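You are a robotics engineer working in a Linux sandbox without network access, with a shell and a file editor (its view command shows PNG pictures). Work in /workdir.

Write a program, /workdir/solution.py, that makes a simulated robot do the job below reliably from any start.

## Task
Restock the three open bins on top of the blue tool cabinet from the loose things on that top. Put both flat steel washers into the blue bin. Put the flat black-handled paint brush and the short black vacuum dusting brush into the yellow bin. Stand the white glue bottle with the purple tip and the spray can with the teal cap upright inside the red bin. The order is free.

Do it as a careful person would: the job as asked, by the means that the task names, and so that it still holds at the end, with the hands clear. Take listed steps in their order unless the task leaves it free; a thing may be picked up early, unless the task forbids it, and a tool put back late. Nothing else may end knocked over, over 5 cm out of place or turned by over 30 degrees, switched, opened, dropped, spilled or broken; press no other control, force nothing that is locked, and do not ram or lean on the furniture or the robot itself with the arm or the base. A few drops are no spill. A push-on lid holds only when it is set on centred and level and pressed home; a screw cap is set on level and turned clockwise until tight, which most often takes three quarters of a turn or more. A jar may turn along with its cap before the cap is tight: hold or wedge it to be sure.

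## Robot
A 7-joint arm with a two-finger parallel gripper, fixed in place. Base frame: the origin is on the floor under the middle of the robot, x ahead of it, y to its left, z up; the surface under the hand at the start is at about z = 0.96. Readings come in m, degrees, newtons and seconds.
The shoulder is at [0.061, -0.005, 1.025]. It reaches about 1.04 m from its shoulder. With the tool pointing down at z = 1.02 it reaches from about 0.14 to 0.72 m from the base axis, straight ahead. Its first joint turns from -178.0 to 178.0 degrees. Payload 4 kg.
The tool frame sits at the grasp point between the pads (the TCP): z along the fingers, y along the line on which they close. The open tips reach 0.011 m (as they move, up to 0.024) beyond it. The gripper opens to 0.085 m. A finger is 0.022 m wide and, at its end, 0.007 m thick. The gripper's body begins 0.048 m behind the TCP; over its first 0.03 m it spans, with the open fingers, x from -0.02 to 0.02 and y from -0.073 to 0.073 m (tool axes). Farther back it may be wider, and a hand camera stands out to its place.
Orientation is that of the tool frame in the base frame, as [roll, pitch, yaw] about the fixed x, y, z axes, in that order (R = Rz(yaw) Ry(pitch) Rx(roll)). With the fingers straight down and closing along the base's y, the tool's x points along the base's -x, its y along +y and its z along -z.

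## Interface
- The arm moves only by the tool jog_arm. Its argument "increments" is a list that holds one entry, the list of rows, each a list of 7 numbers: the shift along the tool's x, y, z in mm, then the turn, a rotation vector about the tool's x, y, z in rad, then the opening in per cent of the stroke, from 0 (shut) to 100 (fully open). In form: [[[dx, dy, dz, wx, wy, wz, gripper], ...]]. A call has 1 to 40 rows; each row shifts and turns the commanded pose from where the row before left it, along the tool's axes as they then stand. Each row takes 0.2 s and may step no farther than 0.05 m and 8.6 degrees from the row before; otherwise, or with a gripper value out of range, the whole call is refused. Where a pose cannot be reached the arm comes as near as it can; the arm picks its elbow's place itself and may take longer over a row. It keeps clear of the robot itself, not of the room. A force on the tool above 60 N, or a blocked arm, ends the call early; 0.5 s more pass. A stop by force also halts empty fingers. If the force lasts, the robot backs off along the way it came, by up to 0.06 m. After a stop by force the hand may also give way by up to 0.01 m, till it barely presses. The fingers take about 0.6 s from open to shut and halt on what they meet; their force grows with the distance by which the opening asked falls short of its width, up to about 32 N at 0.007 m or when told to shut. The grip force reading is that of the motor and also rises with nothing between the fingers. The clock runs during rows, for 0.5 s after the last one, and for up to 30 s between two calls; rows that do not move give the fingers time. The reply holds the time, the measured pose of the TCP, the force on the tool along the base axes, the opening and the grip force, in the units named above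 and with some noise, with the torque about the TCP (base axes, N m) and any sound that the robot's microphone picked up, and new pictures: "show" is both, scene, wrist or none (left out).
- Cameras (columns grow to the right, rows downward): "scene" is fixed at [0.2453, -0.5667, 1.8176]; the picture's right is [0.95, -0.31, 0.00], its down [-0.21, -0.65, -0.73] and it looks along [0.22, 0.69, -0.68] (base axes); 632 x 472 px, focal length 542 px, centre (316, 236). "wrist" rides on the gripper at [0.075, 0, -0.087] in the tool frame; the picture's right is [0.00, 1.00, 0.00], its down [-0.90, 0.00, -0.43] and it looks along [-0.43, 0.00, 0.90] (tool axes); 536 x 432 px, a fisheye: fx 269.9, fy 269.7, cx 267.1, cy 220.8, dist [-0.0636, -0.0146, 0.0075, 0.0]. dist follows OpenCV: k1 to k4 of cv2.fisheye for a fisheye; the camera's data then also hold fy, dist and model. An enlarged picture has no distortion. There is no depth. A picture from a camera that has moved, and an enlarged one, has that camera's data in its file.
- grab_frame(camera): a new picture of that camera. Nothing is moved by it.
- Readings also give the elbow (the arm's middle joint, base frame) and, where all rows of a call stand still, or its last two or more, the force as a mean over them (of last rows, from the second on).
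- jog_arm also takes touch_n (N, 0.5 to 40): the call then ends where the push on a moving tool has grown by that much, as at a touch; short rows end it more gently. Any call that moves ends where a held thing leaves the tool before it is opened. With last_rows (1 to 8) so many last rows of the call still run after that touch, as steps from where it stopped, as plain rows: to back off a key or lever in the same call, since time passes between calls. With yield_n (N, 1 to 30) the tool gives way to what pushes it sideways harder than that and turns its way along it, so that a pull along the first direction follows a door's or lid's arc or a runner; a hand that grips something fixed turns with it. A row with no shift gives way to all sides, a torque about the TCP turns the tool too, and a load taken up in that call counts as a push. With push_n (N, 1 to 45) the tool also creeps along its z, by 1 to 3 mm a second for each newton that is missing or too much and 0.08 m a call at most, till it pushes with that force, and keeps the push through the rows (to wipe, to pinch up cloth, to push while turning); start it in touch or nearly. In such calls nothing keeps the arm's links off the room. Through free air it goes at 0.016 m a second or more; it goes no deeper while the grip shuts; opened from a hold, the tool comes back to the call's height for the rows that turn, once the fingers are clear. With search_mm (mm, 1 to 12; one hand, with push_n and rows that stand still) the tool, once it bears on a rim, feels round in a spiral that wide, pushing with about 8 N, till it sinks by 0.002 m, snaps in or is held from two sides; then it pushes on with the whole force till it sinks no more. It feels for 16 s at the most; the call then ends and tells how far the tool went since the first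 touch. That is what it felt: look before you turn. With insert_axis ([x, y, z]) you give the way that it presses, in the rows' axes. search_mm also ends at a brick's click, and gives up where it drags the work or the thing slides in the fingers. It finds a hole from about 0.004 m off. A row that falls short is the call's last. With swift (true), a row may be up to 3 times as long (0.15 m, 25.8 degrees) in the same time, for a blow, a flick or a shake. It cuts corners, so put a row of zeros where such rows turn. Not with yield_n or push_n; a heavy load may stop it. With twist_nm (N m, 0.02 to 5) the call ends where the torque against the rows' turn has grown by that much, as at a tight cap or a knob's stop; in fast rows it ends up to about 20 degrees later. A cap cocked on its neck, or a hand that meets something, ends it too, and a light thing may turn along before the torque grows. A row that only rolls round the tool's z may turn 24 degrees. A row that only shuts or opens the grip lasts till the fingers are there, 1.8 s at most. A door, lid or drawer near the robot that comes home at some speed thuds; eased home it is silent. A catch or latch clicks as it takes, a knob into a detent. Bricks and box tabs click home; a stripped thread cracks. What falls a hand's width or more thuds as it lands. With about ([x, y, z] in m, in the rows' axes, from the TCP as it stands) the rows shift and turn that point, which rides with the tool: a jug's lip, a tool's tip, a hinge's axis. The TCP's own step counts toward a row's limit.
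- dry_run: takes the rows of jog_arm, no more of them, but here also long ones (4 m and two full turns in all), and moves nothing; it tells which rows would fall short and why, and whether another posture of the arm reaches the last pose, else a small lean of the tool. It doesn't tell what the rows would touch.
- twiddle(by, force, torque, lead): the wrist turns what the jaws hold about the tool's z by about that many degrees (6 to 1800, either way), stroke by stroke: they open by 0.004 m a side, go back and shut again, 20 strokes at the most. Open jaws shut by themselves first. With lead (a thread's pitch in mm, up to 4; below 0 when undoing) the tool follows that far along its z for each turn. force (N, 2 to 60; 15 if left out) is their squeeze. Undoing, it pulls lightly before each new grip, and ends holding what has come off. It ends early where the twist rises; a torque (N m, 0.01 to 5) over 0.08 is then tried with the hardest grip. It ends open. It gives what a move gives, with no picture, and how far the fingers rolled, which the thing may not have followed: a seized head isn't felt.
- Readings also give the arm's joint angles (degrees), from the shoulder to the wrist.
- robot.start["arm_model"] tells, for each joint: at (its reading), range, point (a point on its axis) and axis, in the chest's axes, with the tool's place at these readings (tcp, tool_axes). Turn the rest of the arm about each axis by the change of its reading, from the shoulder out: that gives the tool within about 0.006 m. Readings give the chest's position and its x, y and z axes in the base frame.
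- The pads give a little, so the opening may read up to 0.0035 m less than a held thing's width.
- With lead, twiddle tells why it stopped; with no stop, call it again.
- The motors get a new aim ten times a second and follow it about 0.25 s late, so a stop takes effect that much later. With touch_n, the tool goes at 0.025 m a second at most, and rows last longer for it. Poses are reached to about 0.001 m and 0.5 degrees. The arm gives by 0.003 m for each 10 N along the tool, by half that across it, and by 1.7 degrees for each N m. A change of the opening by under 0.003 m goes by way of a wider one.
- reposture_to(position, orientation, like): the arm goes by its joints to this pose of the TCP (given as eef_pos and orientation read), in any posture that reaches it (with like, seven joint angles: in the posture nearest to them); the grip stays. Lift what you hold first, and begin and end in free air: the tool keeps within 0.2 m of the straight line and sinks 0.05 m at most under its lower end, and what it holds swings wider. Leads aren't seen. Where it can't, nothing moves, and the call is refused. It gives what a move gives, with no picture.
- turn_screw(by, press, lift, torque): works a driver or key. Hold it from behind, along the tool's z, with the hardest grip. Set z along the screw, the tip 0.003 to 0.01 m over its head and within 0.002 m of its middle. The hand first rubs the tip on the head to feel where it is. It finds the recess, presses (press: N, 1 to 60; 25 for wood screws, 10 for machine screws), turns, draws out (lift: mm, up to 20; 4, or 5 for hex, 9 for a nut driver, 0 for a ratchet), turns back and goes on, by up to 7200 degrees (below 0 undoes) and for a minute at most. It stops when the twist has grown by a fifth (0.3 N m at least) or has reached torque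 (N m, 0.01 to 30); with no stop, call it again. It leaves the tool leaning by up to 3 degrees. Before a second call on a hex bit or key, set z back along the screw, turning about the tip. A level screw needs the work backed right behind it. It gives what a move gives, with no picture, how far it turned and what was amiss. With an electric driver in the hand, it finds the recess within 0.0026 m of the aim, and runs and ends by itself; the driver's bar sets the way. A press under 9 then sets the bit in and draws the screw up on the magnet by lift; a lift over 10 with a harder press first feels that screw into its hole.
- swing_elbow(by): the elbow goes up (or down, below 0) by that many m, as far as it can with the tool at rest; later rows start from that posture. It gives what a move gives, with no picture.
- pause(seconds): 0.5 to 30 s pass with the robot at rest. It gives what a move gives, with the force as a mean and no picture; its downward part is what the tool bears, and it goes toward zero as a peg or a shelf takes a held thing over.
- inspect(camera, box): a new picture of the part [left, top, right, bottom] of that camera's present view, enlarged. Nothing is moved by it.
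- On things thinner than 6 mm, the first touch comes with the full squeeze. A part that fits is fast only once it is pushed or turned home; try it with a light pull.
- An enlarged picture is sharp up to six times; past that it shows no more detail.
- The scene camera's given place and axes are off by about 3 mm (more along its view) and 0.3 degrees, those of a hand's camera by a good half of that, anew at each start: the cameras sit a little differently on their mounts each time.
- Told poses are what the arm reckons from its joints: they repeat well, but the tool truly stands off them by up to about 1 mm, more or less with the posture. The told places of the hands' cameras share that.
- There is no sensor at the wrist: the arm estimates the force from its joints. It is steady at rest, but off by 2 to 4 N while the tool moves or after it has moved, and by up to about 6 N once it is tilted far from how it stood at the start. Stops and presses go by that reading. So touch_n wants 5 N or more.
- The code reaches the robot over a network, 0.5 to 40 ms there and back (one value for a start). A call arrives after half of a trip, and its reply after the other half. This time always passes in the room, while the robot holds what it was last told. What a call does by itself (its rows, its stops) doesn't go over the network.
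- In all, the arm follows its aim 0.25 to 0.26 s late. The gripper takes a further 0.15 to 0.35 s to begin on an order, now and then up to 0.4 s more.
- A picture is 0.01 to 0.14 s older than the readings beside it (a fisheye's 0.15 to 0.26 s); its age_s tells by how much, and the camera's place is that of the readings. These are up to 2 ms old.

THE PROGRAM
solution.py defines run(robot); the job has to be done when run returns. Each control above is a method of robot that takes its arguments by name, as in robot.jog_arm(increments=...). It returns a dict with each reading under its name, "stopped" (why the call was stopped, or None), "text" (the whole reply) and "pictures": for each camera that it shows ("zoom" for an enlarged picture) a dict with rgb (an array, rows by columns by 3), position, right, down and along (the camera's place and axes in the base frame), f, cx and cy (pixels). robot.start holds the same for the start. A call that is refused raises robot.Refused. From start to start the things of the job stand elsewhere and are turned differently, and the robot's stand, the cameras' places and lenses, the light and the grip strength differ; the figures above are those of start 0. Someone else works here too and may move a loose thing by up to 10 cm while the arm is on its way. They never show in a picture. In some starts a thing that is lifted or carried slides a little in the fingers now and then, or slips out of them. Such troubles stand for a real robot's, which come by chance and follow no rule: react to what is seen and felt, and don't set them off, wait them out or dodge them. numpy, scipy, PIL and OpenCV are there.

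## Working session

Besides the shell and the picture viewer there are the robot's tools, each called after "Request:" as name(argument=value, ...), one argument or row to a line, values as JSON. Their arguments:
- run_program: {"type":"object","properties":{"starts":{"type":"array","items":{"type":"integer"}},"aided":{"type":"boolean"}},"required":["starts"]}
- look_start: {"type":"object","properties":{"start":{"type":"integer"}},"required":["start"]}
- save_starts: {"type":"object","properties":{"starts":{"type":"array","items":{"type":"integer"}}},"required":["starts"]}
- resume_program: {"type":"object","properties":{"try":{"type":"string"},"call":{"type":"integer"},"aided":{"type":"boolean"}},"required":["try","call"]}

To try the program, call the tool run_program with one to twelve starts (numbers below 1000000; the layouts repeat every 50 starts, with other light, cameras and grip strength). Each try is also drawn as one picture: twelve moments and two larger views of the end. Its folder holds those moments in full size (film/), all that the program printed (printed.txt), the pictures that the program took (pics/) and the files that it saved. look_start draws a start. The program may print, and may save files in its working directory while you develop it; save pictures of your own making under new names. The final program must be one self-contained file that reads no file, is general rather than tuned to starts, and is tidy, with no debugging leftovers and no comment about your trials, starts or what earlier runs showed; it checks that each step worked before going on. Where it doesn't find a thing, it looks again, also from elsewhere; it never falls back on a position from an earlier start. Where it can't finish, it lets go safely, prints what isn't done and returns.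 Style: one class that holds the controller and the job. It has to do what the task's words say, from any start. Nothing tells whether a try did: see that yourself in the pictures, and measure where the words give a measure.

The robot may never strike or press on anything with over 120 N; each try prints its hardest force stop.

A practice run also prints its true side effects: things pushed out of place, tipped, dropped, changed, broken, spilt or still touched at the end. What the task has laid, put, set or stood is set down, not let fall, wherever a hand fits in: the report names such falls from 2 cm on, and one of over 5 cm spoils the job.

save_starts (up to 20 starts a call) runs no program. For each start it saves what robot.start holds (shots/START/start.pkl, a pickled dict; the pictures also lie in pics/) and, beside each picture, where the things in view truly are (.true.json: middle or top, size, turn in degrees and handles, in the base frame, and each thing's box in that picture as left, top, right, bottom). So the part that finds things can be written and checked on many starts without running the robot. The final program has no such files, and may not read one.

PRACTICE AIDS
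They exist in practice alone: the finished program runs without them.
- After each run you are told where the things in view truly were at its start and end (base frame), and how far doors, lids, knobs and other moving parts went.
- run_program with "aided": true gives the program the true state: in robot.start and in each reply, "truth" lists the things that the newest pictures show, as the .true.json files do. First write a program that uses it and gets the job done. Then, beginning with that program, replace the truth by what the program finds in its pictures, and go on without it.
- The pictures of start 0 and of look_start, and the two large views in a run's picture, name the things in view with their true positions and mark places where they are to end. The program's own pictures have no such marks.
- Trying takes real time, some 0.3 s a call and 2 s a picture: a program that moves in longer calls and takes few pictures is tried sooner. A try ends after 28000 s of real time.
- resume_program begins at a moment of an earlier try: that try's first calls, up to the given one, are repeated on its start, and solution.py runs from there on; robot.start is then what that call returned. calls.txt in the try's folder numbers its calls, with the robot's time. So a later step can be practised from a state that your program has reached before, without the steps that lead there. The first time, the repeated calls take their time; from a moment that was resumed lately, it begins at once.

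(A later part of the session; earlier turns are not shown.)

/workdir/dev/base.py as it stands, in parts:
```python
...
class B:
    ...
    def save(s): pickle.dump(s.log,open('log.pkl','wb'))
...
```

Request:
run_program(
  starts=[2036,2037,2038,2039,2040,2041,2042,2043,2044,2045,2046,2047],
)

```text
start 2036: the program ran to its end; ended at 444 s after 249 calls; force stops 0; side effects: none; picture: runs/065_start2036/film.png
truly, at the start (base frame, m): washer middle [0.462, -0.017, 0.961], turned 27.0 degrees; parts bin middle [0.757, 0.03, 1.022], turned -90.0 degrees; washer middle [0.61, -0.07, 0.961], turned 13.0 degrees; black-handled paint brush middle [0.58, 0.093, 0.966], turned 173.0 degrees; parts bin middle [0.757, 0.25, 1.022], turned -90.0 degrees; black dusting brush attachment middle [0.558, 0.252, 0.979], turned -87.0 degrees; glue bottle middle [0.528, -0.089, 1.047], turned 26.0 degrees; parts bin top [0.757, -0.19, 0.964], turned -90.0 degrees; contact cleaner can middle [0.524, -0.209, 1.041], turned 18.0 degrees; lid middle [0.524, -0.209, 1.113], turned 18.0 degrees
truly, at the end (base frame, m): washer middle [0.723, -0.004, 0.965], turned -121.0 degrees; parts bin middle [0.757, 0.03, 1.022], turned -90.0 degrees; washer middle [0.784, 0.025, 0.965], turned -112.0 degrees; black-handled paint brush middle [0.766, 0.251, 0.97], turned 90.0 degrees; parts bin middle [0.757, 0.25, 1.022], turned -90.0 degrees; black dusting brush attachment middle [0.763, 0.268, 0.994], turned -52.0 degrees; glue bottle middle [0.703, -0.175, 1.051], turned -6.0 degrees; contact cleaner can middle [0.805, -0.192, 1.045], turned 29.0 degrees; lid middle [0.805, -0.192, 1.117], turned 29.0 degrees; toothbrush middle [0.755, 0.208, 0.972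], turned 0.0 degrees; top tool cabinet drawer middle [0.558, 0.03, 0.841], slid to 0.0 (shut 0.0, open 0.375); parts bin middle [0.757, -0.19, 1.022], turned -90.0 degrees
truly, parts that move: top tool cabinet drawer slides from 0 (shut) to 375 (open) mm: 0 at the start, 0 to 0 on the way, 0 at the end; second tool cabinet drawer slides from 0 (shut) to 375 (open) mm: 0 at the start, 0 to 0 on the way, 0 at the end; third tool cabinet drawer slides from 0 (shut) to 375 (open) mm: 0 at the start, 0 to 0 on the way, 0 at the end

start 2037: the program ran to its end; ended at 433 s after 301 calls; force stops 0; side effects: none; picture: runs/065_start2037/film.png
truly, at the start (base frame, m): washer middle [0.463, -0.041, 0.961], turned 82.0 degrees; parts bin middle [0.652, -0.004, 1.022], turned -99.0 degrees; washer middle [0.448, -0.151, 0.961], turned -143.0 degrees; black-handled paint brush middle [0.581, 0.15, 0.966], turned -90.0 degrees; parts bin middle [0.707, 0.25, 1.022], turned -90.0 degrees; black dusting brush attachment middle [0.508, 0.252, 0.979], turned -87.0 degrees; glue bottle middle [0.539, -0.249, 1.047], turned 92.0 degrees; parts bin top [0.707, -0.19, 0.964], turned -90.0 degrees; contact cleaner can middle [0.452, -0.261, 1.041], turned 166.0 degrees; lid middle [0.452, -0.261, 1.113], turned 166.0 degrees
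truly, at the end (base frame, m): washer middle [0.579, -0.022, 0.965], turned -50.0 degrees; parts bin middle [0.652, -0.004, 1.022], turned -99.0 degrees; washer middle [0.687, 0.018, 0.965], turned -127.0 degrees; black-handled paint brush middle [0.702, 0.252, 0.97], turned -89.0 degrees; parts bin middle [0.707, 0.25, 1.022], turned -90.0 degrees; black dusting brush attachment middle [0.689, 0.271, 0.994], turned -55.0 degrees; glue bottle middle [0.656, -0.173, 1.051], turned 80.0 degrees; contact cleaner can middle [0.756, -0.185, 1.045], turned 167.0 degrees; lid middle [0.756, -0.185, 1.117], turned 167.0 degrees; toothbrush middle [0.705, 0.208, 0.972], turned 0.0 degrees; top tool cabinet drawer middle [0.508, 0.03, 0.841], slid to 0.0 (shut 0.0, open 0.375); parts bin middle [0.707, -0.19, 1.022], turned -90.0 degrees
truly, parts that move: top tool cabinet drawer slides from 0 (shut) to 375 (open) mm: 0 at the start, 0 to 0 on the way, 0 at the end; second tool cabinet drawer slides from 0 (shut) to 375 (open) mm: 0 at the start, 0 to 0 on the way, 0 at the end; third tool cabinet drawer slides from 0 (shut) to 375 (open) mm: 0 at the start, 0 to 0 on the way, 0 at the end
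Looking again: the washer slipped out of the fingers.
Looking again: the washer slipped out of the fingers.
Looking again: the hand has no room for the washer.

start 2038: the program ran to its end; ended at 726 s after 489 calls; force stops 0; side effects: none; picture: runs/065_start2038/film.png
truly, at the start (base frame, m): washer middle [0.417, 0.288, 0.961], turned -28.0 degrees; parts bin middle [0.707, 0.03, 1.022], turned -90.0 degrees; washer middle [0.469, -0.034, 0.961], turned 78.0 degrees; black-handled paint brush middle [0.517, 0.103, 0.966], turned -180.0 degrees; parts bin middle [0.707, 0.25, 1.022], turned -90.0 degrees; black dusting brush attachment middle [0.508, 0.252, 0.979], turned -87.0 degrees; glue bottle middle [0.456, -0.146, 1.047], turned -142.0 degrees; contact cleaner can middle [0.467, -0.23, 1.041], turned -90.0 degrees; lid middle [0.467, -0.23, 1.113], turned -90.0 degrees
truly, at the end (base frame, m): washer middle [0.669, 0.035, 0.965], turned 8.0 degrees; parts bin middle [0.707, 0.03, 1.022], turned -90.0 degrees; washer middle [0.741, 0.038, 0.965], turned 81.0 degrees; black-handled paint brush middle [0.701, 0.268, 0.97], turned -78.0 degrees; parts bin middle [0.707, 0.25, 1.022], turned -90.0 degrees; black dusting brush attachment middle [0.7, 0.251, 0.994], turned -48.0 degrees; glue bottle middle [0.605, -0.175, 1.051], turned -80.0 degrees; parts bin top [0.65, -0.177, 0.964], turned 106.0 degrees; contact cleaner can middle [0.704, -0.167, 1.045], turned -138.0 degrees; lid middle [0.704, -0.167, 1.117], turned -138.0 degrees; parts bin middle [0.65, -0.177, 1.022], turned 106.0 degrees; top tool cabinet drawer middle [0.508, 0.03, 0.841], slid to 0.0 (shut 0.0, open 0.375)
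truly, parts that move: top tool cabinet drawer slides from 0 (shut) to 375 (open) mm: 0 at the start, 0 to 0 on the way, 0 at the end; second tool cabinet drawer slides from 0 (shut) to 375 (open) mm: 0 at the start, 0 to 0 on the way, 0 at the end; third tool cabinet drawer slides from 0 (shut) to 375 (open) mm: 0 at the start, 0 to 0 on the way, 0 at the end
Looking again: the glue bottle slipped out of the fingers.
Looking again: the paint brush slipped out of the fingers.
Looking again: the paint brush slipped out of the fingers.
Looking again: the washer slipped out of the fingers.
Looking again: the washer slipped out of the fingers.

start 2039: the program ran to its end; ended at 355 s after 213 calls; force stops 0; side effects: none; picture: runs/065_start2039/film.png
truly, at the start (base frame, m): washer middle [0.443, 0.033, 0.961], turned 174.0 degrees; parts bin middle [0.707, 0.03, 1.022], turned -90.0 degrees; washer middle [0.521, -0.099, 0.961], turned 168.0 degrees; black-handled paint brush middle [0.581, 0.15, 0.966], turned -90.0 degrees; parts bin middle [0.707, 0.25, 1.022], turned -90.0 degrees; black dusting brush attachment middle [0.508, 0.252, 0.979], turned -87.0 degrees; glue bottle middle [0.431, -0.14, 1.047], turned 152.0 degrees; parts bin top [0.707, -0.19, 0.964], turned -90.0 degrees; contact cleaner can middle [0.432, -0.266, 1.041], turned 122.0 degrees; lid middle [0.432, -0.266, 1.113], turned 122.0 degrees
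truly, at the end (base frame, m): washer middle [0.67, 0.035, 0.965], turned -166.0 degrees; parts bin middle [0.707, 0.03, 1.022], turned -90.0 degrees; washer middle [0.734, 0.023, 0.965], turned 19.0 degrees; black-handled paint brush middle [0.693, 0.251, 0.97], turned -90.0 degrees; parts bin middle [0.707, 0.25, 1.022], turned -90.0 degrees; black dusting brush attachment middle [0.692, 0.271, 0.993], turned -58.0 degrees; glue bottle middle [0.657, -0.175, 1.051], turned -174.0 degrees; contact cleaner can middle [0.756, -0.192, 1.045], turned 144.0 degrees; lid middle [0.756, -0.192, 1.117], turned 144.0 degrees; top tool cabinet drawer middle [0.508, 0.03, 0.841], slid to 0.0 (shut 0.0, open 0.375); parts bin middle [0.707, -0.19, 1.022], turned -90.0 degrees
truly, parts that move: top tool cabinet drawer slides from 0 (shut) to 375 (open) mm: 0 at the start, 0 to 0 on the way, 0 at the end; second tool cabinet drawer slides from 0 (shut) to 375 (open) mm: 0 at the start, 0 to 0 on the way, 0 at the end

start 2040: the program ran to its end; ended at 385 s after 226 calls; force stops 0; side effects: none; picture: runs/065_start2040/film.png
truly, at the start (base frame, m): washer middle [0.483, 0.205, 0.961], turned -158.0 degrees; parts bin middle [0.657, 0.03, 1.022], turned -90.0 degrees; washer middle [0.451, 0.2, 0.961], turned -93.0 degrees; black-handled paint brush middle [0.531, 0.15, 0.966], turned -90.0 degrees; parts bin middle [0.657, 0.25, 1.022], turned -90.0 degrees; black dusting brush attachment middle [0.458, 0.252, 0.979], turned -87.0 degrees; glue bottle middle [0.405, -0.058, 1.047], turned -56.0 degrees; contact cleaner can middle [0.386, -0.22, 1.041], turned -137.0 degrees; lid middle [0.386, -0.22, 1.113], turned -137.0 degrees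; parts bin middle [0.607, -0.196, 1.022], turned 77.0 degrees; top tool cabinet drawer middle [0.458, 0.03, 0.841], slid to 0.0 (shut 0.0, open 0.375)
truly, at the end (base frame, m): washer middle [0.623, 0.03, 0.965], turned 144.0 degrees; parts bin middle [0.657, 0.03, 1.022], turned -90.0 degrees; washer middle [0.686, 0.002, 0.965], turned 180.0 degrees; black-handled paint brush middle [0.642, 0.259, 0.97], turned -68.0 degrees; parts bin middle [0.657, 0.25, 1.022], turned -90.0 degrees; black dusting brush attachment middle [0.697, 0.247, 0.989], turned -60.0 degrees; glue bottle middle [0.56, -0.169, 1.051], turned -81.0 degrees; contact cleaner can middle [0.652, -0.208, 1.045], turned -153.0 degrees; lid middle [0.652, -0.208, 1.117], turned -153.0 degrees; parts bin middle [0.607, -0.196, 1.022], turned 77.0 degrees; top tool cabinet drawer middle [0.458, 0.03, 0.841], slid to 0.0 (shut 0.0, open 0.375)
truly, parts that move: top tool cabinet drawer slides from 0 (shut) to 375 (open) mm: 0 at the start, 0 to 0 on the way, 0 at the end; second tool cabinet drawer slides from 0 (shut) to 375 (open) mm: 0 at the start, 0 to 0 on the way, 0 at the end

start 2041: the program ran to its end; ended at 402 s after 225 calls; force stops 0; side effects: none; picture: runs/065_start2041/film.png
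truly, at the start (base frame, m): washer middle [0.637, -0.126, 0.961], turned -97.0 degrees; parts bin middle [0.757, -0.02, 1.022], turned -90.0 degrees; washer middle [0.597, -0.253, 0.961], turned 159.0 degrees; black-handled paint brush middle [0.535, 0.125, 0.966], turned -73.0 degrees; parts bin middle [0.742, 0.191, 1.022], turned 178.0 degrees; black dusting brush attachment middle [0.558, 0.202, 0.979], turned -87.0 degrees; glue bottle middle [0.527, -0.211, 1.047], turned 178.0 degrees; parts bin top [0.757, -0.24, 0.964], turned -90.0 degrees; contact cleaner can middle [0.516, -0.131, 1.041], turned 112.0 degrees; lid middle [0.516, -0.131, 1.113], turned 112.0 degrees
truly, at the end (base frame, m): washer middle [0.788, -0.034, 0.965], turned 142.0 degrees; parts bin middle [0.757, -0.02, 1.022], turned -90.0 degrees; washer middle [0.71, -0.034, 0.965], turned -86.0 degrees; black-handled paint brush middle [0.78, 0.182, 0.97], turned -3.0 degrees; parts bin middle [0.742, 0.191, 1.022], turned 178.0 degrees; black dusting brush attachment middle [0.761, 0.203, 0.994], turned 35.0 degrees; glue bottle middle [0.707, -0.226, 1.051], turned -131.0 degrees; parts bin top [0.757, -0.24, 0.964], turned -90.0 degrees; contact cleaner can middle [0.802, -0.244, 1.045], turned 168.0 degrees; lid middle [0.802, -0.244, 1.117], turned 168.0 degrees; toothbrush middle [0.7, 0.194, 0.972], turned -92.0 degrees; top tool cabinet drawer middle [0.558, -0.02, 0.841], slid to 0.0 (shut 0.0, open 0.375); parts bin middle [0.757, -0.24, 1.022], turned -90.0 degrees
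truly, parts that move: top tool cabinet drawer slides from 0 (shut) to 375 (open) mm: 0 at the start, 0 to 0 on the way, 0 at the end

start 2042: the program ran to its end; ended at 414 s after 272 calls; force stops 0; side effects: none; picture: runs/065_start2042/film.png
truly, at the start (base frame, m): washer middle [0.469, -0.013, 0.961], turned 12.0 degrees; parts bin middle [0.757, -0.02, 1.022], turned -90.0 degrees; washer middle [0.502, 0.058, 0.961], turned 41.0 degrees; black-handled paint brush middle [0.631, 0.1, 0.966], turned -90.0 degrees; parts bin middle [0.757, 0.2, 1.022], turned -90.0 degrees; black dusting brush attachment middle [0.558, 0.202, 0.979], turned -87.0 degrees; glue bottle middle [0.501, -0.176, 1.047], turned -166.0 degrees; parts bin top [0.757, -0.24, 0.964], turned -90.0 degrees; contact cleaner can middle [0.57, -0.288, 1.041], turned -154.0 degrees; lid middle [0.57, -0.288, 1.113], turned -154.0 degrees
truly, at the end (base frame, m): washer middle [0.786, -0.015, 0.965], turned 52.0 degrees; parts bin middle [0.757, -0.02, 1.022], turned -90.0 degrees; washer middle [0.731, 0.016, 0.965], turned -140.0 degrees; black-handled paint brush middle [0.751, 0.239, 0.97], turned -93.0 degrees; parts bin middle [0.757, 0.197, 1.022], turned -90.0 degrees; black dusting brush attachment middle [0.735, 0.219, 0.993], turned -62.0 degrees; glue bottle middle [0.707, -0.227, 1.051], turned -133.0 degrees; parts bin top [0.757, -0.24, 0.964], turned -90.0 degrees; contact cleaner can middle [0.804, -0.243, 1.045], turned -163.0 degrees; lid middle [0.804, -0.243, 1.117], turned -163.0 degrees; top tool cabinet drawer middle [0.558, -0.02, 0.841], slid to 0.0 (shut 0.0, open 0.375); parts bin middle [0.757, -0.24, 1.022], turned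 -90.0 degrees
truly, parts that move: top tool cabinet drawer slides from 0 (shut) to 375 (open) mm: 0 at the start, 0 to 0 on the way, 0 at the end; second tool cabinet drawer slides from 0 (shut) to 375 (open) mm: 0 at the start, 0 to 0 on the way, 0 at the end; third tool cabinet drawer slides from 0 (shut) to 375 (open) mm: 0 at the start, 0 to 0 on the way, 0 at the end
Looking again: the washer slipped out of the fingers.

start 2043: the program ran to its end; ended at 387 s after 228 calls; force stops 0; side effects: none; picture: runs/065_start2043/film.png
truly, at the start (base frame, m): washer middle [0.506, 0.02, 0.961], turned 72.0 degrees; parts bin middle [0.661, -0.054, 1.022], turned -82.0 degrees; washer middle [0.48, -0.094, 0.961], turned 123.0 degrees; black-handled paint brush middle [0.55, 0.082, 0.966], turned -96.0 degrees; parts bin middle [0.707, 0.2, 1.022], turned -90.0 degrees; black dusting brush attachment middle [0.508, 0.202, 0.979], turned -87.0 degrees; glue bottle middle [0.425, -0.09, 1.047], turned 126.0 degrees; parts bin top [0.639, -0.266, 0.964], turned -84.0 degrees; contact cleaner can middle [0.439, -0.269, 1.041], turned 172.0 degrees
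truly, at the end (base frame, m): washer middle [0.693, -0.081, 0.965], turned 81.0 degrees; parts bin middle [0.661, -0.054, 1.022], turned -82.0 degrees; washer middle [0.61, -0.065, 0.965], turned 95.0 degrees; black-handled paint brush middle [0.698, 0.2, 0.97], turned -90.0 degrees; parts bin middle [0.707, 0.2, 1.022], turned -90.0 degrees; black dusting brush attachment middle [0.685, 0.218, 0.995], turned -48.0 degrees; glue bottle middle [0.588, -0.255, 1.051], turned 54.0 degrees; parts bin top [0.639, -0.266, 0.964], turned -84.0 degrees; contact cleaner can middle [0.686, -0.255, 1.045], turned -85.0 degrees; lid middle [0.686, -0.255, 1.117], turned -85.0 degrees; parts bin middle [0.639, -0.266, 1.022], turned -84.0 degrees; top tool cabinet drawer middle [0.508, -0.02, 0.841], slid to 0.0 (shut 0.0, open 0.375)
truly, parts that move: top tool cabinet drawer slides from 0 (shut) to 375 (open) mm: 0 at the start, 0 to 0 on the way, 0 at the end; second tool cabinet drawer slides from 0 (shut) to 375 (open) mm: 0 at the start, 0 to 0 on the way, 0 at the end; third tool cabinet drawer slides from 0 (shut) to 375 (open) mm: 0 at the start, 0 to 0 on the way, 0 at the end

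start 2044: the program ran to its end; ended at 440 s after 297 calls; force stops 0; side effects: none; picture: runs/065_start2044/film.png
truly, at the start (base frame, m): washer middle [0.49, 0.052, 0.961], turned -57.0 degrees; parts bin middle [0.757, -0.02, 1.022], turned -90.0 degrees; washer middle [0.49, -0.068, 0.961], turned -43.0 degrees; black-handled paint brush middle [0.631, 0.1, 0.966], turned -90.0 degrees; parts bin middle [0.757, 0.2, 1.022], turned -90.0 degrees; black dusting brush attachment middle [0.558, 0.202, 0.979], turned -87.0 degrees; glue bottle middle [0.583, -0.021, 1.047], turned -82.0 degrees; parts bin top [0.757, -0.24, 0.964], turned -90.0 degrees; contact cleaner can middle [0.566, -0.154, 1.041], turned 146.0 degrees; lid middle [0.566, -0.154, 1.113], turned 146.0 degrees
truly, at the end (base frame, m): washer middle [0.724, -0.039, 0.965], turned -175.0 degrees; parts bin middle [0.759, -0.016, 1.022], turned -90.0 degrees; washer middle [0.795, -0.001, 0.965], turned -64.0 degrees; black-handled paint brush middle [0.752, 0.201, 0.97], turned -90.0 degrees; parts bin middle [0.757, 0.2, 1.022], turned -90.0 degrees; black dusting brush attachment middle [0.758, 0.221, 0.994], turned -55.0 degrees; glue bottle middle [0.706, -0.223, 1.051], turned -134.0 degrees; parts bin top [0.757, -0.24, 0.964], turned -90.0 degrees; contact cleaner can middle [0.802, -0.242, 1.045], turned 129.0 degrees; lid middle [0.802, -0.242, 1.117], turned 129.0 degrees; top tool cabinet drawer middle [0.558, -0.02, 0.841], slid to 0.0 (shut 0.0, open 0.375); parts bin middle [0.757, -0.24, 1.022], turned -90.0 degrees
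truly, parts that move: top tool cabinet drawer slides from 0 (shut) to 375 (open) mm: 0 at the start, 0 to 0 on the way, 0 at the end; second tool cabinet drawer slides from 0 (shut) to 375 (open) mm: 0 at the start, 0 to 0 on the way, 0 at the end; third tool cabinet drawer slides from 0 (shut) to 375 (open) mm: 0 at the start, 0 to 0 on the way, 0 at the end
Looking again: the washer slipped out of the fingers.
Looking again: the washer slipped out of the fingers.

start 2045: the program ran to its end; ended at 393 s after 223 calls; force stops 0; side effects: none; picture: runs/065_start2045/film.png
truly, at the start (base frame, m): washer middle [0.43, 0.142, 0.961], turned 46.0 degrees; parts bin middle [0.707, -0.02, 1.022], turned -90.0 degrees; washer middle [0.638, -0.127, 0.961], turned 52.0 degrees; black-handled paint brush middle [0.581, 0.1, 0.966], turned -90.0 degrees; parts bin middle [0.707, 0.2, 1.022], turned -90.0 degrees; black dusting brush attachment middle [0.508, 0.202, 0.979], turned -87.0 degrees; glue bottle middle [0.503, -0.12, 1.047], turned -139.0 degrees; parts bin top [0.722, -0.257, 0.964], turned 90.0 degrees; contact cleaner can middle [0.432, -0.25, 1.041], turned 159.0 degrees; lid middle [0.432, -0.25, 1.113], turned 159.0 degrees
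truly, at the end (base frame, m): washer middle [0.658, -0.016, 0.965], turned 82.0 degrees; parts bin middle [0.707, -0.02, 1.022], turned -90.0 degrees; washer middle [0.734, -0.052, 0.965], turned -98.0 degrees; black-handled paint brush middle [0.696, 0.2, 0.97], turned -90.0 degrees; parts bin middle [0.707, 0.2, 1.022], turned -90.0 degrees; black dusting brush attachment middle [0.718, 0.225, 0.987], turned -80.0 degrees; glue bottle middle [0.672, -0.24, 1.051], turned -131.0 degrees; parts bin top [0.722, -0.257, 0.964], turned 90.0 degrees; contact cleaner can middle [0.774, -0.256, 1.045], turned 159.0 degrees; top tool cabinet drawer middle [0.508, -0.02, 0.841], slid to 0.0 (shut 0.0, open 0.375); lid middle [0.774, -0.256, 1.117], turned 159.0 degrees
truly, parts that move: top tool cabinet drawer slides from 0 (shut) to 375 (open) mm: 0 at the start, 0 to 0 on the way, 0 at the end; second tool cabinet drawer slides from 0 (shut) to 375 (open) mm: 0 at the start, 0 to 0 on the way, 0 at the end

start 2046: the program ran to its end; ended at 419 s after 235 calls; force stops 0; side effects: none; picture: runs/065_start2046/film.png
truly, at the start (base frame, m): washer middle [0.462, 0.282, 0.961], turned -113.0 degrees; parts bin middle [0.741, 0.019, 1.022], turned -86.0 degrees; washer middle [0.604, -0.111, 0.961], turned 21.0 degrees; black-handled paint brush middle [0.574, 0.119, 0.966], turned 175.0 degrees; parts bin middle [0.757, 0.25, 1.022], turned -90.0 degrees; black dusting brush attachment middle [0.558, 0.252, 0.979], turned -87.0 degrees; glue bottle middle [0.473, -0.136, 1.047], turned 81.0 degrees; parts bin top [0.757, -0.19, 0.964], turned -90.0 degrees; contact cleaner can middle [0.489, -0.255, 1.041], turned -51.0 degrees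; lid middle [0.489, -0.255, 1.113], turned -51.0 degrees
truly, at the end (base frame, m): washer middle [0.712, -0.014, 0.965], turned 174.0 degrees; parts bin middle [0.741, 0.019, 1.022], turned -86.0 degrees; washer middle [0.776, 0.038, 0.965], turned -149.0 degrees; black-handled paint brush middle [0.751, 0.274, 0.97], turned -109.0 degrees; parts bin middle [0.756, 0.247, 1.022], turned -89.0 degrees; black dusting brush attachment middle [0.756, 0.251, 0.994], turned -47.0 degrees; glue bottle middle [0.69, -0.174, 1.051], turned 43.0 degrees; parts bin top [0.757, -0.19, 0.964], turned -90.0 degrees; contact cleaner can middle [0.795, -0.195, 1.045], turned -69.0 degrees; lid middle [0.795, -0.195, 1.117], turned -69.0 degrees; top tool cabinet drawer middle [0.558, 0.03, 0.841], slid to 0.0 (shut 0.0, open 0.375); toothbrush middle [0.754, 0.205, 0.972], turned 1.0 degrees; parts bin middle [0.757, -0.19, 1.022], turned -90.0 degrees
truly, parts that move: top tool cabinet drawer slides from 0 (shut) to 375 (open) mm: 0 at the start, 0 to 0 on the way, 0 at the end; second tool cabinet drawer slides from 0 (shut) to 375 (open) mm: 0 at the start, 0 to 0 on the way, 0 at the end; third tool cabinet drawer slides from 0 (shut) to 375 (open) mm: 0 at the start, 0 to 0 on the way, 0 at the end

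start 2047: the program ran to its end; ended at 407 s after 243 calls; force stops 0; side effects: none; picture: runs/065_start2047/film.png
truly, at the start (base frame, m): washer middle [0.519, 0.035, 0.961], turned 66.0 degrees; parts bin middle [0.757, 0.03, 1.022], turned -90.0 degrees; washer middle [0.487, 0.085, 0.961], turned -123.0 degrees; black-handled paint brush middle [0.581, 0.04, 0.966], turned 174.0 degrees; parts bin middle [0.757, 0.25, 1.022], turned -90.0 degrees; black dusting brush attachment middle [0.558, 0.252, 0.979], turned -87.0 degrees; glue bottle middle [0.475, -0.061, 1.047], turned -102.0 degrees; parts bin top [0.715, -0.197, 0.964], turned -72.0 degrees; contact cleaner can middle [0.493, -0.231, 1.041], turned 159.0 degrees; lid middle [0.493, -0.231, 1.113], turned 159.0 degrees
truly, at the end (base frame, m): washer middle [0.786, 0.054, 0.965], turned 92.0 degrees; parts bin middle [0.757, 0.03, 1.022], turned -90.0 degrees; washer middle [0.715, 0.071, 0.965], turned -65.0 degrees; black-handled paint brush middle [0.755, 0.247, 0.97], turned 89.0 degrees; parts bin middle [0.757, 0.25, 1.022], turned -90.0 degrees; black dusting brush attachment middle [0.783, 0.268, 0.991], turned -58.0 degrees; glue bottle middle [0.663, -0.196, 1.051], turned -138.0 degrees; parts bin top [0.715, -0.197, 0.964], turned -72.0 degrees; contact cleaner can middle [0.764, -0.19, 1.045], turned 137.0 degrees; lid middle [0.764, -0.19, 1.117], turned 137.0 degrees; parts bin middle [0.715, -0.197, 1.022], turned -72.0 degrees; top tool cabinet drawer middle [0.558, 0.03, 0.841], slid to 0.0 (shut 0.0, open 0.375)
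truly, parts that move: top tool cabinet drawer slides from 0 (shut) to 375 (open) mm: 0 at the start, 0 to 0 on the way, 0 at the end; second tool cabinet drawer slides from 0 (shut) to 375 (open) mm: 0 at the start, 0 to 0 on the way, 0 at the end; third tool cabinet drawer slides from 0 (shut) to 375 (open) mm: 0 at the start, 0 to 0 on the way, 0 at the end
```

```bash
cd /workdir; python3 - <<'E'
from PIL import Image, ImageDraw
import glob
W=Image.new('RGB',(4*380,3*250))
for i,s in enumerate(range(2036,2048)):
    im=Image.open(f'runs/065_start{s}/film.png').convert('RGB').crop((730,600,1190,900)).resize((380,250))
    ImageDraw.Draw(im).text((5,235),str(s),fill='red')
    W.paste(im,(380*(i%4),250*(i//4)))
W.save('dev/ends065.png')
E
sed -n 165,301p runs/065_start2037/calls.txt | awk '{printf "%s%s ", $1,substr($4,1,1)}'
```

```text
165j 166j 167j 168j 169j 170j 171j 172g 173g 174i 175j 176g 177g 178i 179j 180j 181g 182g 183j 184g 185g 186j 187j 188j 189j 190j 191j 192j 193g 194i 195j 196g 197i 198j 199g 200i 201j 202g 203i 204j 205g 206i 207g 208j 209g 210g 211i 212j 213g 214g 215i 216j 217g 218g 219i 220j 221g 222g 223i 224j 225j 226g 227g 228j 229g 230g 231j 232j 233j 234j 235j 236j 237g 238g 239j 240j 241j 242g 243i 244j 245g 246i 247j 248g 249i 250j 251g 252i 253j 254g 255i 256g 257j 258g 259g 260i 261j 262g 263g 264i 265j 266g 267g 268i 269j 270g 271g 272i 273j 274g 275i 276j 277g 278i 279j 280g 281i 282j 283g 284i 285j 286g 287i 288g 289j 290g 291g 292i 293j 294g 295g 296i 297j 298g 299g 300i 301j 
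```

View /workdir/dev/ends065.png

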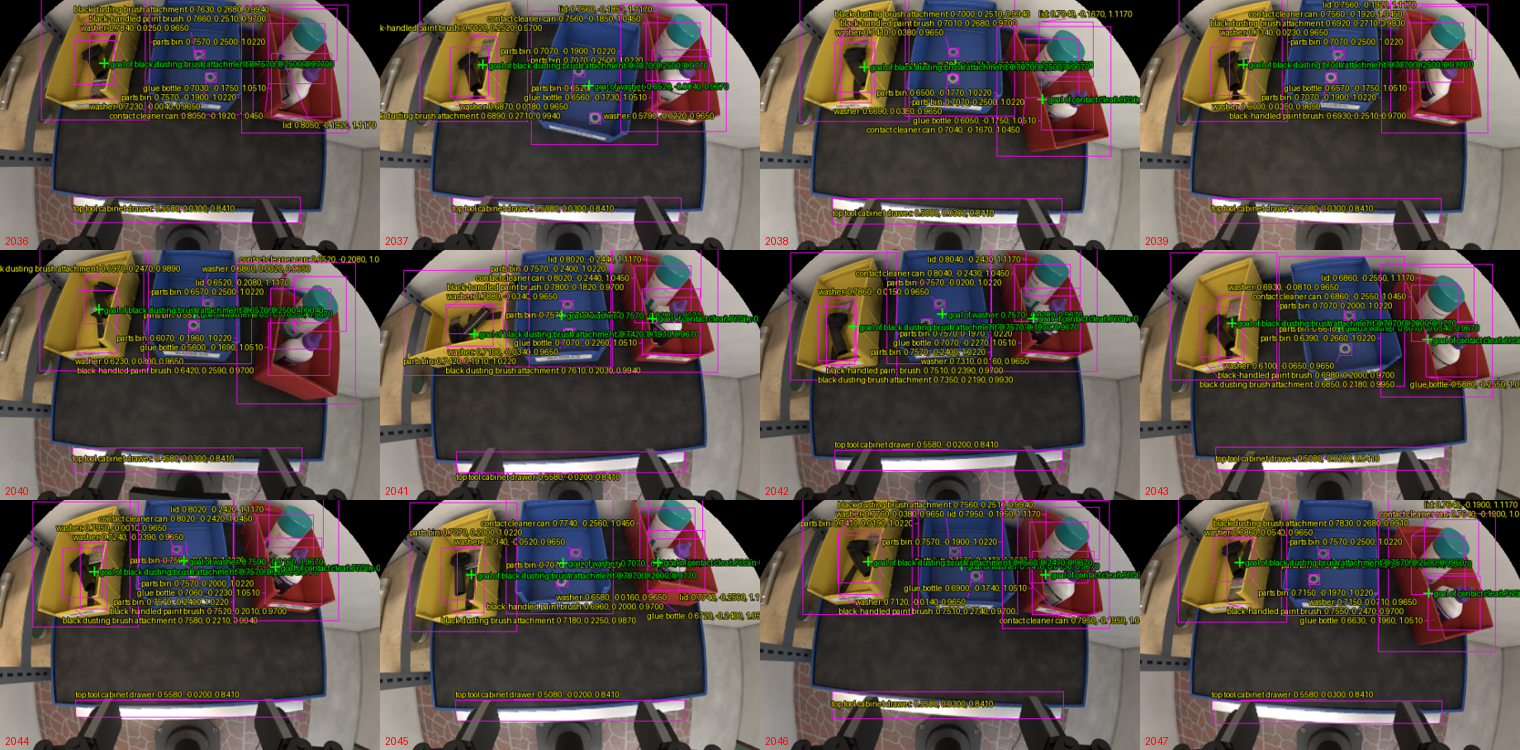

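```bash
cd /workdir && cmp solution.py dev/final_v5.py && echo same && ls && ls tries 2>/dev/null | tail -20; find . -maxdepth 3 -name "*065*" | head -20
```

```text
same
dev
pics
runs
shots
solution.py
src
start0
./shots/1065
./dev/ends065.png
./runs/065_start2044
./runs/065_start2046
./runs/065_start2043
./runs/065_start2047
./runs/065_start2038
./runs/065_start2041
./runs/065_start2045
./runs/065_start2040
./runs/065_start2039
./runs/065_start2036
./runs/065_start2037
./runs/065_start2042
```

```bash
cd /workdir && cat dev/probe2.py; sed -n 1,330p solution.py
```

```text
def run(robot):
    s = robot.start
    print(s["stopped"], "|", [s[k] for k in ("eef_pos", "orientation", "force", "joint angles", "gripper_width")], s["text"][-330:])
    for cam in ("wrist", "scene"):
        robot.grab_frame(camera=cam)
"""Restock the three bins on the tool cabinet from the loose things on its top.

Lengths are in metres, angles in radians, and poses are 4 x 4 matrices in the base frame.
Most helpers work on whole batches of poses, so that plans and fits can be found by sampling.
"""
from collections import Counter, namedtuple
from contextlib import suppress
from types import SimpleNamespace

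import cv2
import numpy as np
from scipy import fft
from scipy.ndimage import map_coordinates
from scipy.spatial.transform import Rotation

TOP = 0.96                    # height of the mat on the cabinet
BIN_FLOOR = 0.004             # height of a bin's floor above the mat
BIN_ROOM = (0.110, 0.068)     # half length and half width of a bin's floor
MAT = (0.223, 0.334)          # half depth and half width of the mat
STROKE = 0.085
AJAR = 0.003                  # the fingers press on a thing this far apart, so as not to nip it
FAR = 0.09                    # nothing farther off than this matters for clearance
HOVER = 0.06                  # the last look at a thing is taken this far before the grip
LIFT = 0.03                   # the hold is checked at this height
LOW = 0.045                   # a load goes higher than this only where it has to
NEAR = 0.025                  # the last stretch of setting down goes straight down
CARRY = 0.028                 # the step from row to row with a load
WORST = 30                    # a plan that costs more is too tight to be carried out
ATTEMPTS = 6                  # for each thing
CAMERA = np.array([0.075, 0, -0.087])
DOWN = np.diag([1.0, -1.0, -1.0, 1.0])

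# A shape is a list of solids: middle x, y, z, half sizes x, y, z, and a radius added in x and y.
# A bin's x runs from its low front to its back. The cabinet has its rim, the wall and the shelf.
SHAPES = {
    "cabinet": [(-0.227, 0, 0, 0.004, 0.342, 0.012, 0), (0.227, 0, 0, 0.004, 0.342, 0.012, 0),
                (0, -0.338, 0, 0.231, 0.004, 0.012, 0), (0, 0.338, 0, 0.231, 0.004, 0.012, 0),
                (0.44, 0, 0.5, 0.2, 1.0, 0.6, 0), (0, 0.565, 0.5, 0.3, 0.2, 0.6, 0)],
    "bin": [(0, -0.073, 0.0625, 0.1175, 0.002, 0.0625, 0),
            (0, 0.073, 0.0625, 0.1175, 0.002, 0.0625, 0),
            (0.112, 0, 0.0625, 0.006, 0.075, 0.0625, 0),
            (-0.114, 0, 0.035, 0.0035, 0.075, 0.035, 0),
            (-0.114, -0.069, 0.0625, 0.0035, 0.006, 0.0625, 0),
            (-0.114, 0.069, 0.0625, 0.0035, 0.006, 0.0625, 0)],
    "spray can": [(0, 0, 0.088, 0, 0, 0.088, 0.033)],
    "glue bottle": [(0, 0, 0.054, 0, 0, 0.054, 0.033), (0, 0, 0.115, 0, 0, 0.007, 0.024),
                    (0, 0, 0.136, 0, 0, 0.014, 0.0145), (0, 0, 0.162, 0, 0, 0.013, 0.006)],
    "paint brush": [(-0.035, 0, 0.006, 0.045, 0, 0.006, 0.0095),
                    (0.058, 0, 0.006, 0.038, 0.021, 0.006, 0)],
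    "dusting brush": [(0, 0, -0.015, 0, 0, 0.041, 0.0145), (0.0155, 0, 0.039, 0, 0, 0.019, 0.023)],
    "washer": [(0, 0, 0.0013, 0, 0, 0.0013, 0.012)],
}

# For each kind of thing, in the order of work: its bin, how many there are, its width where it is
# gripped and the least that reads as a hold, the openings with which the fingers come, squeeze and
# go, the pitch and roll of the tool that it bears, and how far back from its middle it is gripped.
# The can is taken aslant, to reach its body below the push-on cap. A washer is squeezed lightly,
# or it springs out from between the fingertips.
Handling = namedtuple("Handling", "bin count width least come squeeze go pitch roll span")
JOB = {
    "spray can": Handling("red", 1, 0.066, 0.05, 0.085, [0], 0.08, (0.85, 1.15), 0, 0),
    "glue bottle": Handling("red", 1, 0.0285, 0.019, 0.06, [0], 0.052, (-0.3, 0.9), 0, 0),
    "paint brush": Handling("yellow", 1, 0.016, 0.007, 0.036, [0], 0.025, (-0.5, 0.7), 0, -0.07),
    "dusting brush": Handling("yellow", 1, 0.029, 0.019, 0.052, [0], 0.038, (-0.5, 0.7), 0.4,
                              -0.04),
    "washer": Handling("blue", 2, 0.024, 0.0224, 0.038, [0.0255, 0.0215], 0.03, (0, 0), 0, 0),
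}
TINTS = {"red": (1, -0.5, -0.5), "blue": (-1, 0, 1), "yellow": (0.5, 0.5, -1)}
BINS = tuple(TINTS)
TALL = {"spray can": 0.033, "glue bottle": 0.021}     # height of the axis when it lies
MIDDLE = 0.088                                        # half the height of either

# For the flat things: the height of the outline and of the top, and the least score of a sighting
# on the mat and in a bin.
Flat = namedtuple("Flat", "outline top on_mat in_bin")
FLAT = {"washer": Flat(0.002, 0.0025, 0.7, 0.7), "paint brush": Flat(0.008, 0.011, 0.47, 0.63),
        "dusting brush": Flat(0.018, 0.033, 0.62, 0.67)}

# The choices in setting down, lowest and highest: x and y in the bin, the tool's yaw, its added
# lean in x and y, the gap left below, and the shift in x and y and the outward lean above the bin.
PLACING = np.array([(-0.09, -0.05, -2.6, -0.6, -0.6, 0, -0.12, -0.08, 0),
                    (0.09, 0.05, 2.6, 0.6, 0.6, 0.016, 0.04, 0.08, 0.5)])

# The choices in standing a fallen thing up: the tool's spin round it and its pitch, how far the
# fingers stay short of a full grip, and the turn and shift of the foot.
RAISING = np.array([(-1.5, -1.4, 0, -3, -0.12, -0.12), (1.5, 1.4, 0.007, 3, 0.12, 0.12)])

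# The choices of a way: the shift of the end of its low run and the share of the way that this
# covers, then the shift and the outward lean of a waypoint over that end and of one over the goal.
DETOURS = np.array([(-0.28, -0.15, 0, 0, *(-0.15, -0.15, 0, -0.3) * 2),
                    (0.1, 0.15, 0.02, 1, *(0.1, 0.15, 0.25, 0.6) * 2)])

# Colours as ranges of OpenCV's hue, saturation and value.
COLOURS = {
    "red": [((0, 105, 28), (9, 255, 255)), ((162, 105, 28), (180, 255, 255))],
    "yellow": [((17, 115, 70), (34, 255, 255))],
    "blue": [((101, 80, 35), (122, 255, 255))],
    "teal": [((76, 80, 45), (98, 255, 255))],
    "purple": [((125, 65, 55), (152, 255, 255))],
    "white": [((0, 0, 105), (180, 70, 255))],
    "label": [((0, 0, 85), (180, 80, 255)), ((76, 60, 45), (98, 255, 255))],
}


def shift(x=0.0, y=0.0, z=0.0):
    step = np.stack(np.broadcast_arrays(x, y, z), -1)
    pose = np.tile(np.eye(4), step.shape[:-1] + (1, 1))
    pose[..., :3, 3] = step
    return pose


def turn(x=0.0, y=0.0, z=0.0):
    vector = np.stack(np.broadcast_arrays(x, y, z), -1)
    pose = np.tile(np.eye(4), vector.shape[:-1] + (1, 1))
    matrix = Rotation.from_rotvec(vector.reshape(-1, 3)).as_matrix()
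    pose[..., :3, :3] = matrix.reshape(vector.shape[:-1] + (3, 3))
    return pose


def lean(x, y):
    """The turn that swings what points down toward the level direction (x, y), by its length."""
    return turn(y, -x)


def ground(x, y, heading, height=0.0):
    return shift(x, y, TOP + height) @ turn(z=heading)


def heading_of(pose):
    return np.arctan2(pose[..., 1, 0], pose[..., 0, 0])


def wrap(angle):
    return (angle + np.pi) % (2 * np.pi) - np.pi


def aligned(base, other):
    """A bin's frame, turned end for end if that makes it point more as another frame does."""
    return base if base[:3, 0] @ other[:3, 0] > 0 else base @ turn(z=np.pi)


def tool_pose(reading):
    pose = shift(*reading["eef_pos"])
    pose[:3, :3] = Rotation.from_euler("xyz", reading["orientation"], degrees=True).as_matrix()
    return pose


def to_pose(vector):
    x, y, z, lean_x, lean_y, yaw = np.moveaxis(vector, -1, 0)
    return shift(x, y, z) @ lean(lean_x, lean_y) @ turn(z=yaw) @ DOWN


def to_vector(pose):
    """A tool pose as its place, its lean in x and y, and its yaw, which is least facing outward."""
    (x, y, z), finger = np.moveaxis(pose[..., :3, 3], -1, 0), np.moveaxis(pose[..., :3, 2], -1, 0)
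    leaning = finger[:2] / np.sinc(np.arccos(np.clip(-finger[2], -1, 1)) / np.pi)
    azimuth = np.arctan2(y, x)
    yaw = azimuth + wrap(heading_of(lean(*-leaning) @ pose) - azimuth)
    return np.stack([x, y, z, *leaning, yaw], -1)


def between(start, end, count):
    """Poses on the straight ways from each start to its end."""
    start, end = to_vector(start), to_vector(end)
    end[..., 5] = start[..., 5] + wrap(end[..., 5] - start[..., 5])
    return to_pose(np.linspace(start, end, count, axis=-2))


def stations(ways, count):
    """Evenly spaced poses on ways that are given by their waypoints, and the ways' lengths."""
    legs = np.diff(ways, axis=1)
    lengths = np.linalg.norm(legs * (1, 1, 1, 0.2, 0.2, 0.15), axis=-1)[:, None] + 1e-9
    total = lengths.sum(-1, keepdims=True)
    gone = np.linspace(0, 1, count + 1)[1:, None] * total
    shares = np.clip((gone - lengths.cumsum(-1)) / lengths + 1, 0, 1)
    return to_pose(ways[:, :1] + shares @ legs), total.ravel()


def with_approaches(ways):
    """Ways of the tool, with the poses by which it comes to their start and leaves their end."""
    ends = ways[:, [0, -1]]
    return np.concatenate([ways, ends @ shift(z=-HOVER / 2), ends @ shift(z=-HOVER)], 1)


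def apart(first, second):
    """How far two poses are apart, a turn counted at an arm of 0.12 m."""
    difference = (first - second)[..., :3, :] * (0.085, 0.085, 0.085, 1)
    return np.linalg.norm(difference, axis=(-2, -1))


def apply(pose, points):
    return points @ np.swapaxes(pose[..., :3, :3], -1, -2) + pose[..., None, :3, 3]


def over(value, limit, scale):
    """A penalty that is nil up to the limit and one at a scale beyond it."""
    return (np.maximum(value - limit, 0) / scale) ** 2


def ring(radius, z, count=16):
    angle = np.arange(count) * 2 * np.pi / count
    return np.column_stack([radius * np.cos(angle), radius * np.sin(angle), np.full(count, z)])


def along(corners, step):
    """Evenly spaced points on a line through the corners."""
    corners = np.array(corners, float)
    way = np.r_[0, np.cumsum(np.linalg.norm(np.diff(corners, axis=0), axis=1))]
    at = np.linspace(0, way[-1], max(2, round(way[-1] / step) + 1))
    return np.column_stack([np.interp(at, way, column) for column in corners.T])


def skin(solids):
    """Points spread over the sides of a shape."""
    points = []
    for x, y, z, half_x, half_y, half_z, radius in solids:
        circle = apply(turn(z=np.pi / 16), ring(1, 0))
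        edge = np.sign(circle) * (half_x, half_y, 0) + radius * circle
        edge = along([*edge, edge[0]], 0.012)[:-1] + (x, y, z)
        spiral = np.tile(edge, (int(np.ceil(half_z / 0.03 - 0.25)), 1))
        spiral[:, 2] += np.linspace(-half_z, half_z, len(spiral))
        points += [edge - (0, 0, half_z), spiral, edge + (0, 0, half_z)]
    return np.vstack(points)


def body(kind, base, rest=np.eye(4), solids=None):
    """A thing: its level frame on what it rests on, and how its shape lies in that frame."""
    return SimpleNamespace(kind=kind, base=base, rest=rest, solids=solids or SHAPES[kind])


def tilted(kind, tilt):
    """The rest of a thing that is tipped over the edge of its foot, toward its frame's x."""
    return shift(-MIDDLE * np.sin(tilt), 0, TALL.get(kind, 0) * np.sin(tilt)) @ turn(y=tilt)


def tilt_of(thing):
    return np.arctan2(thing.rest[0, 2], thing.rest[2, 2])


def is_fallen(thing):
    """Whether a tall thing lies, or leans on something."""
    return thing.kind in TALL and tilt_of(thing) > 0


def aside(first, second):
    """The level distance between two frames."""
    return np.linalg.norm((first - second)[..., :2, 3], axis=-1)


def distance(points, bodies):
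    """Signed distance from each point to the nearest of the bodies, up to FAR."""
    flat = np.ascontiguousarray(points.reshape(-1, 3).T, np.float32)
    nearest = np.full(flat.shape[1], FAR, np.float32)
    for thing in bodies:
        solids = np.array(thing.solids, np.float32)
        inverse = np.linalg.inv(thing.base @ thing.rest).astype(np.float32)
        local = inverse[:3, :3] @ flat + inverse[:3, 3:]
        extent = solids[:, 3:6] + solids[:, 6:] + 0.07
        low, high = (solids[:, :3] - extent).min(0), (solids[:, :3] + extent).max(0)
        near = np.flatnonzero(((local > low[:, None]) & (local < high[:, None])).all(0))
        local, best = local[:, near], nearest[near]
        for solid in solids:
            x, y, z = np.abs(local - solid[:3, None]) - solid[3:6, None]
            best = np.minimum(best, corner_distance(corner_distance(x, y) - solid[6], z))
        nearest[near] = best
    return nearest.reshape(points.shape[:-1])


def corner_distance(a, b):
    return np.sqrt(np.maximum(a, 0) ** 2 + np.maximum(b, 0) ** 2) + np.minimum(np.maximum(a, b), 0)


def tip_reach(width):
    """How far the fingertips stand beyond the TCP: they swing on links as they open."""
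    return np.sqrt(0.0572 ** 2 - (width / 2 - 0.0059) ** 2) - 0.033


def tip_corners(width):
    return np.array([(x, side * (width / 2 + y), tip_reach(width))
                     for x in (-0.011, 0.011) for y in (0, 0.007) for side in (-1, 1)])


def hand_balls(width):
    """Fingers, gripper, cameras and wrist as balls (x, y, z, radius) in the tool frame."""
    inner, tip = 500 * width, 1000 * tip_reach(width)
    knuckle = (np.interp(width, (0, 0.03, 0.06, STROKE), (56, 60.5, 62.5, 62)), -63 - 295 * width)
    finger = [(x, inner + 3.5, tip - 4, 4.5) for x in (-7, 0, 7)]
    finger += [(x, inner + 6.5, tip - z, 7) for x in (-4, 4) for z in (12, 23, 34)]
    outer_link = along([(inner + 24, tip - 50), knuckle], 12)
    inner_link = along([(inner + 7, tip - 45), (13, -78)], 19)
    links = [(x, y, z, 7) for x in (-7.5, 7.5) for y, z in outer_link]
    links += [(x, y, z, 7) for x in (-13, 13) for y, z in inner_link]
    palm = [(0, 12, -63, 16), (0, 27, -83, 17),
            (-47, 10, -91, 9), (-47, 10, -112, 10), (-39, 10, -91, 9)]
    cameras = [(84, 7, -90, 8), (91, 7, -103, 8), (71, 7, -96, 8), (78, 7, -109, 8),
               (64, 34, -152, 14), (64, 12, -152, 14), (44, 34, -152, 14)]
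    wrist = [(*point, 8) for point in ring(30, -110, 14)]
    wrist += [(58, 0, -112, 7), (45, 0, -118, 7), (0, 0, -310, 50)]
    wrist += [(0, 0, z, 39) for z in (-138, -160, -190, -220, -250, -280)]
    side = np.array(finger + links + palm + cameras)
    return np.vstack([side, side * (1, -1, 1, 1), wrist]) / 1000


def project(view, points):
    """Columns and rows of points in a view's picture."""
    ray = points - view["position"]
    x, y, z = ray @ view["right"], ray @ view["down"], ray @ view["along"]
    if view.get("model") == "fisheye":
        radius = np.hypot(x, y) + 1e-9
        angle = np.minimum(np.arctan2(radius, z), 1.5)
        scale = angle * np.polyval([*view["dist"][::-1], 1], angle ** 2) / radius
    else:
        scale = 1 / np.maximum(z, 0.01)
    return (view["cx"] - 0.5 + view["f"] * scale * x,
            view["cy"] - 0.5 + view.get("fy", view["f"]) * scale * y)


def sample(view, image, points, outside=0.0):
    column, row = project(view, points)
    return map_coordinates(image, [row, column], order=1, cval=outside, output=np.float32)


def colour_cast(picture):
    """How the light and the camera tint and dim grey, which most of the room is."""
    pixels = cv2.blur(picture["rgb"], (5, 5)).reshape(-1, 3)
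    pixels = pixels[pixels.min(1) > 25]
    brightness = pixels.mean(1, keepdims=True)
    return np.median(pixels / brightness, axis=0) * min(np.percentile(brightness, 90) / 155, 1)
```

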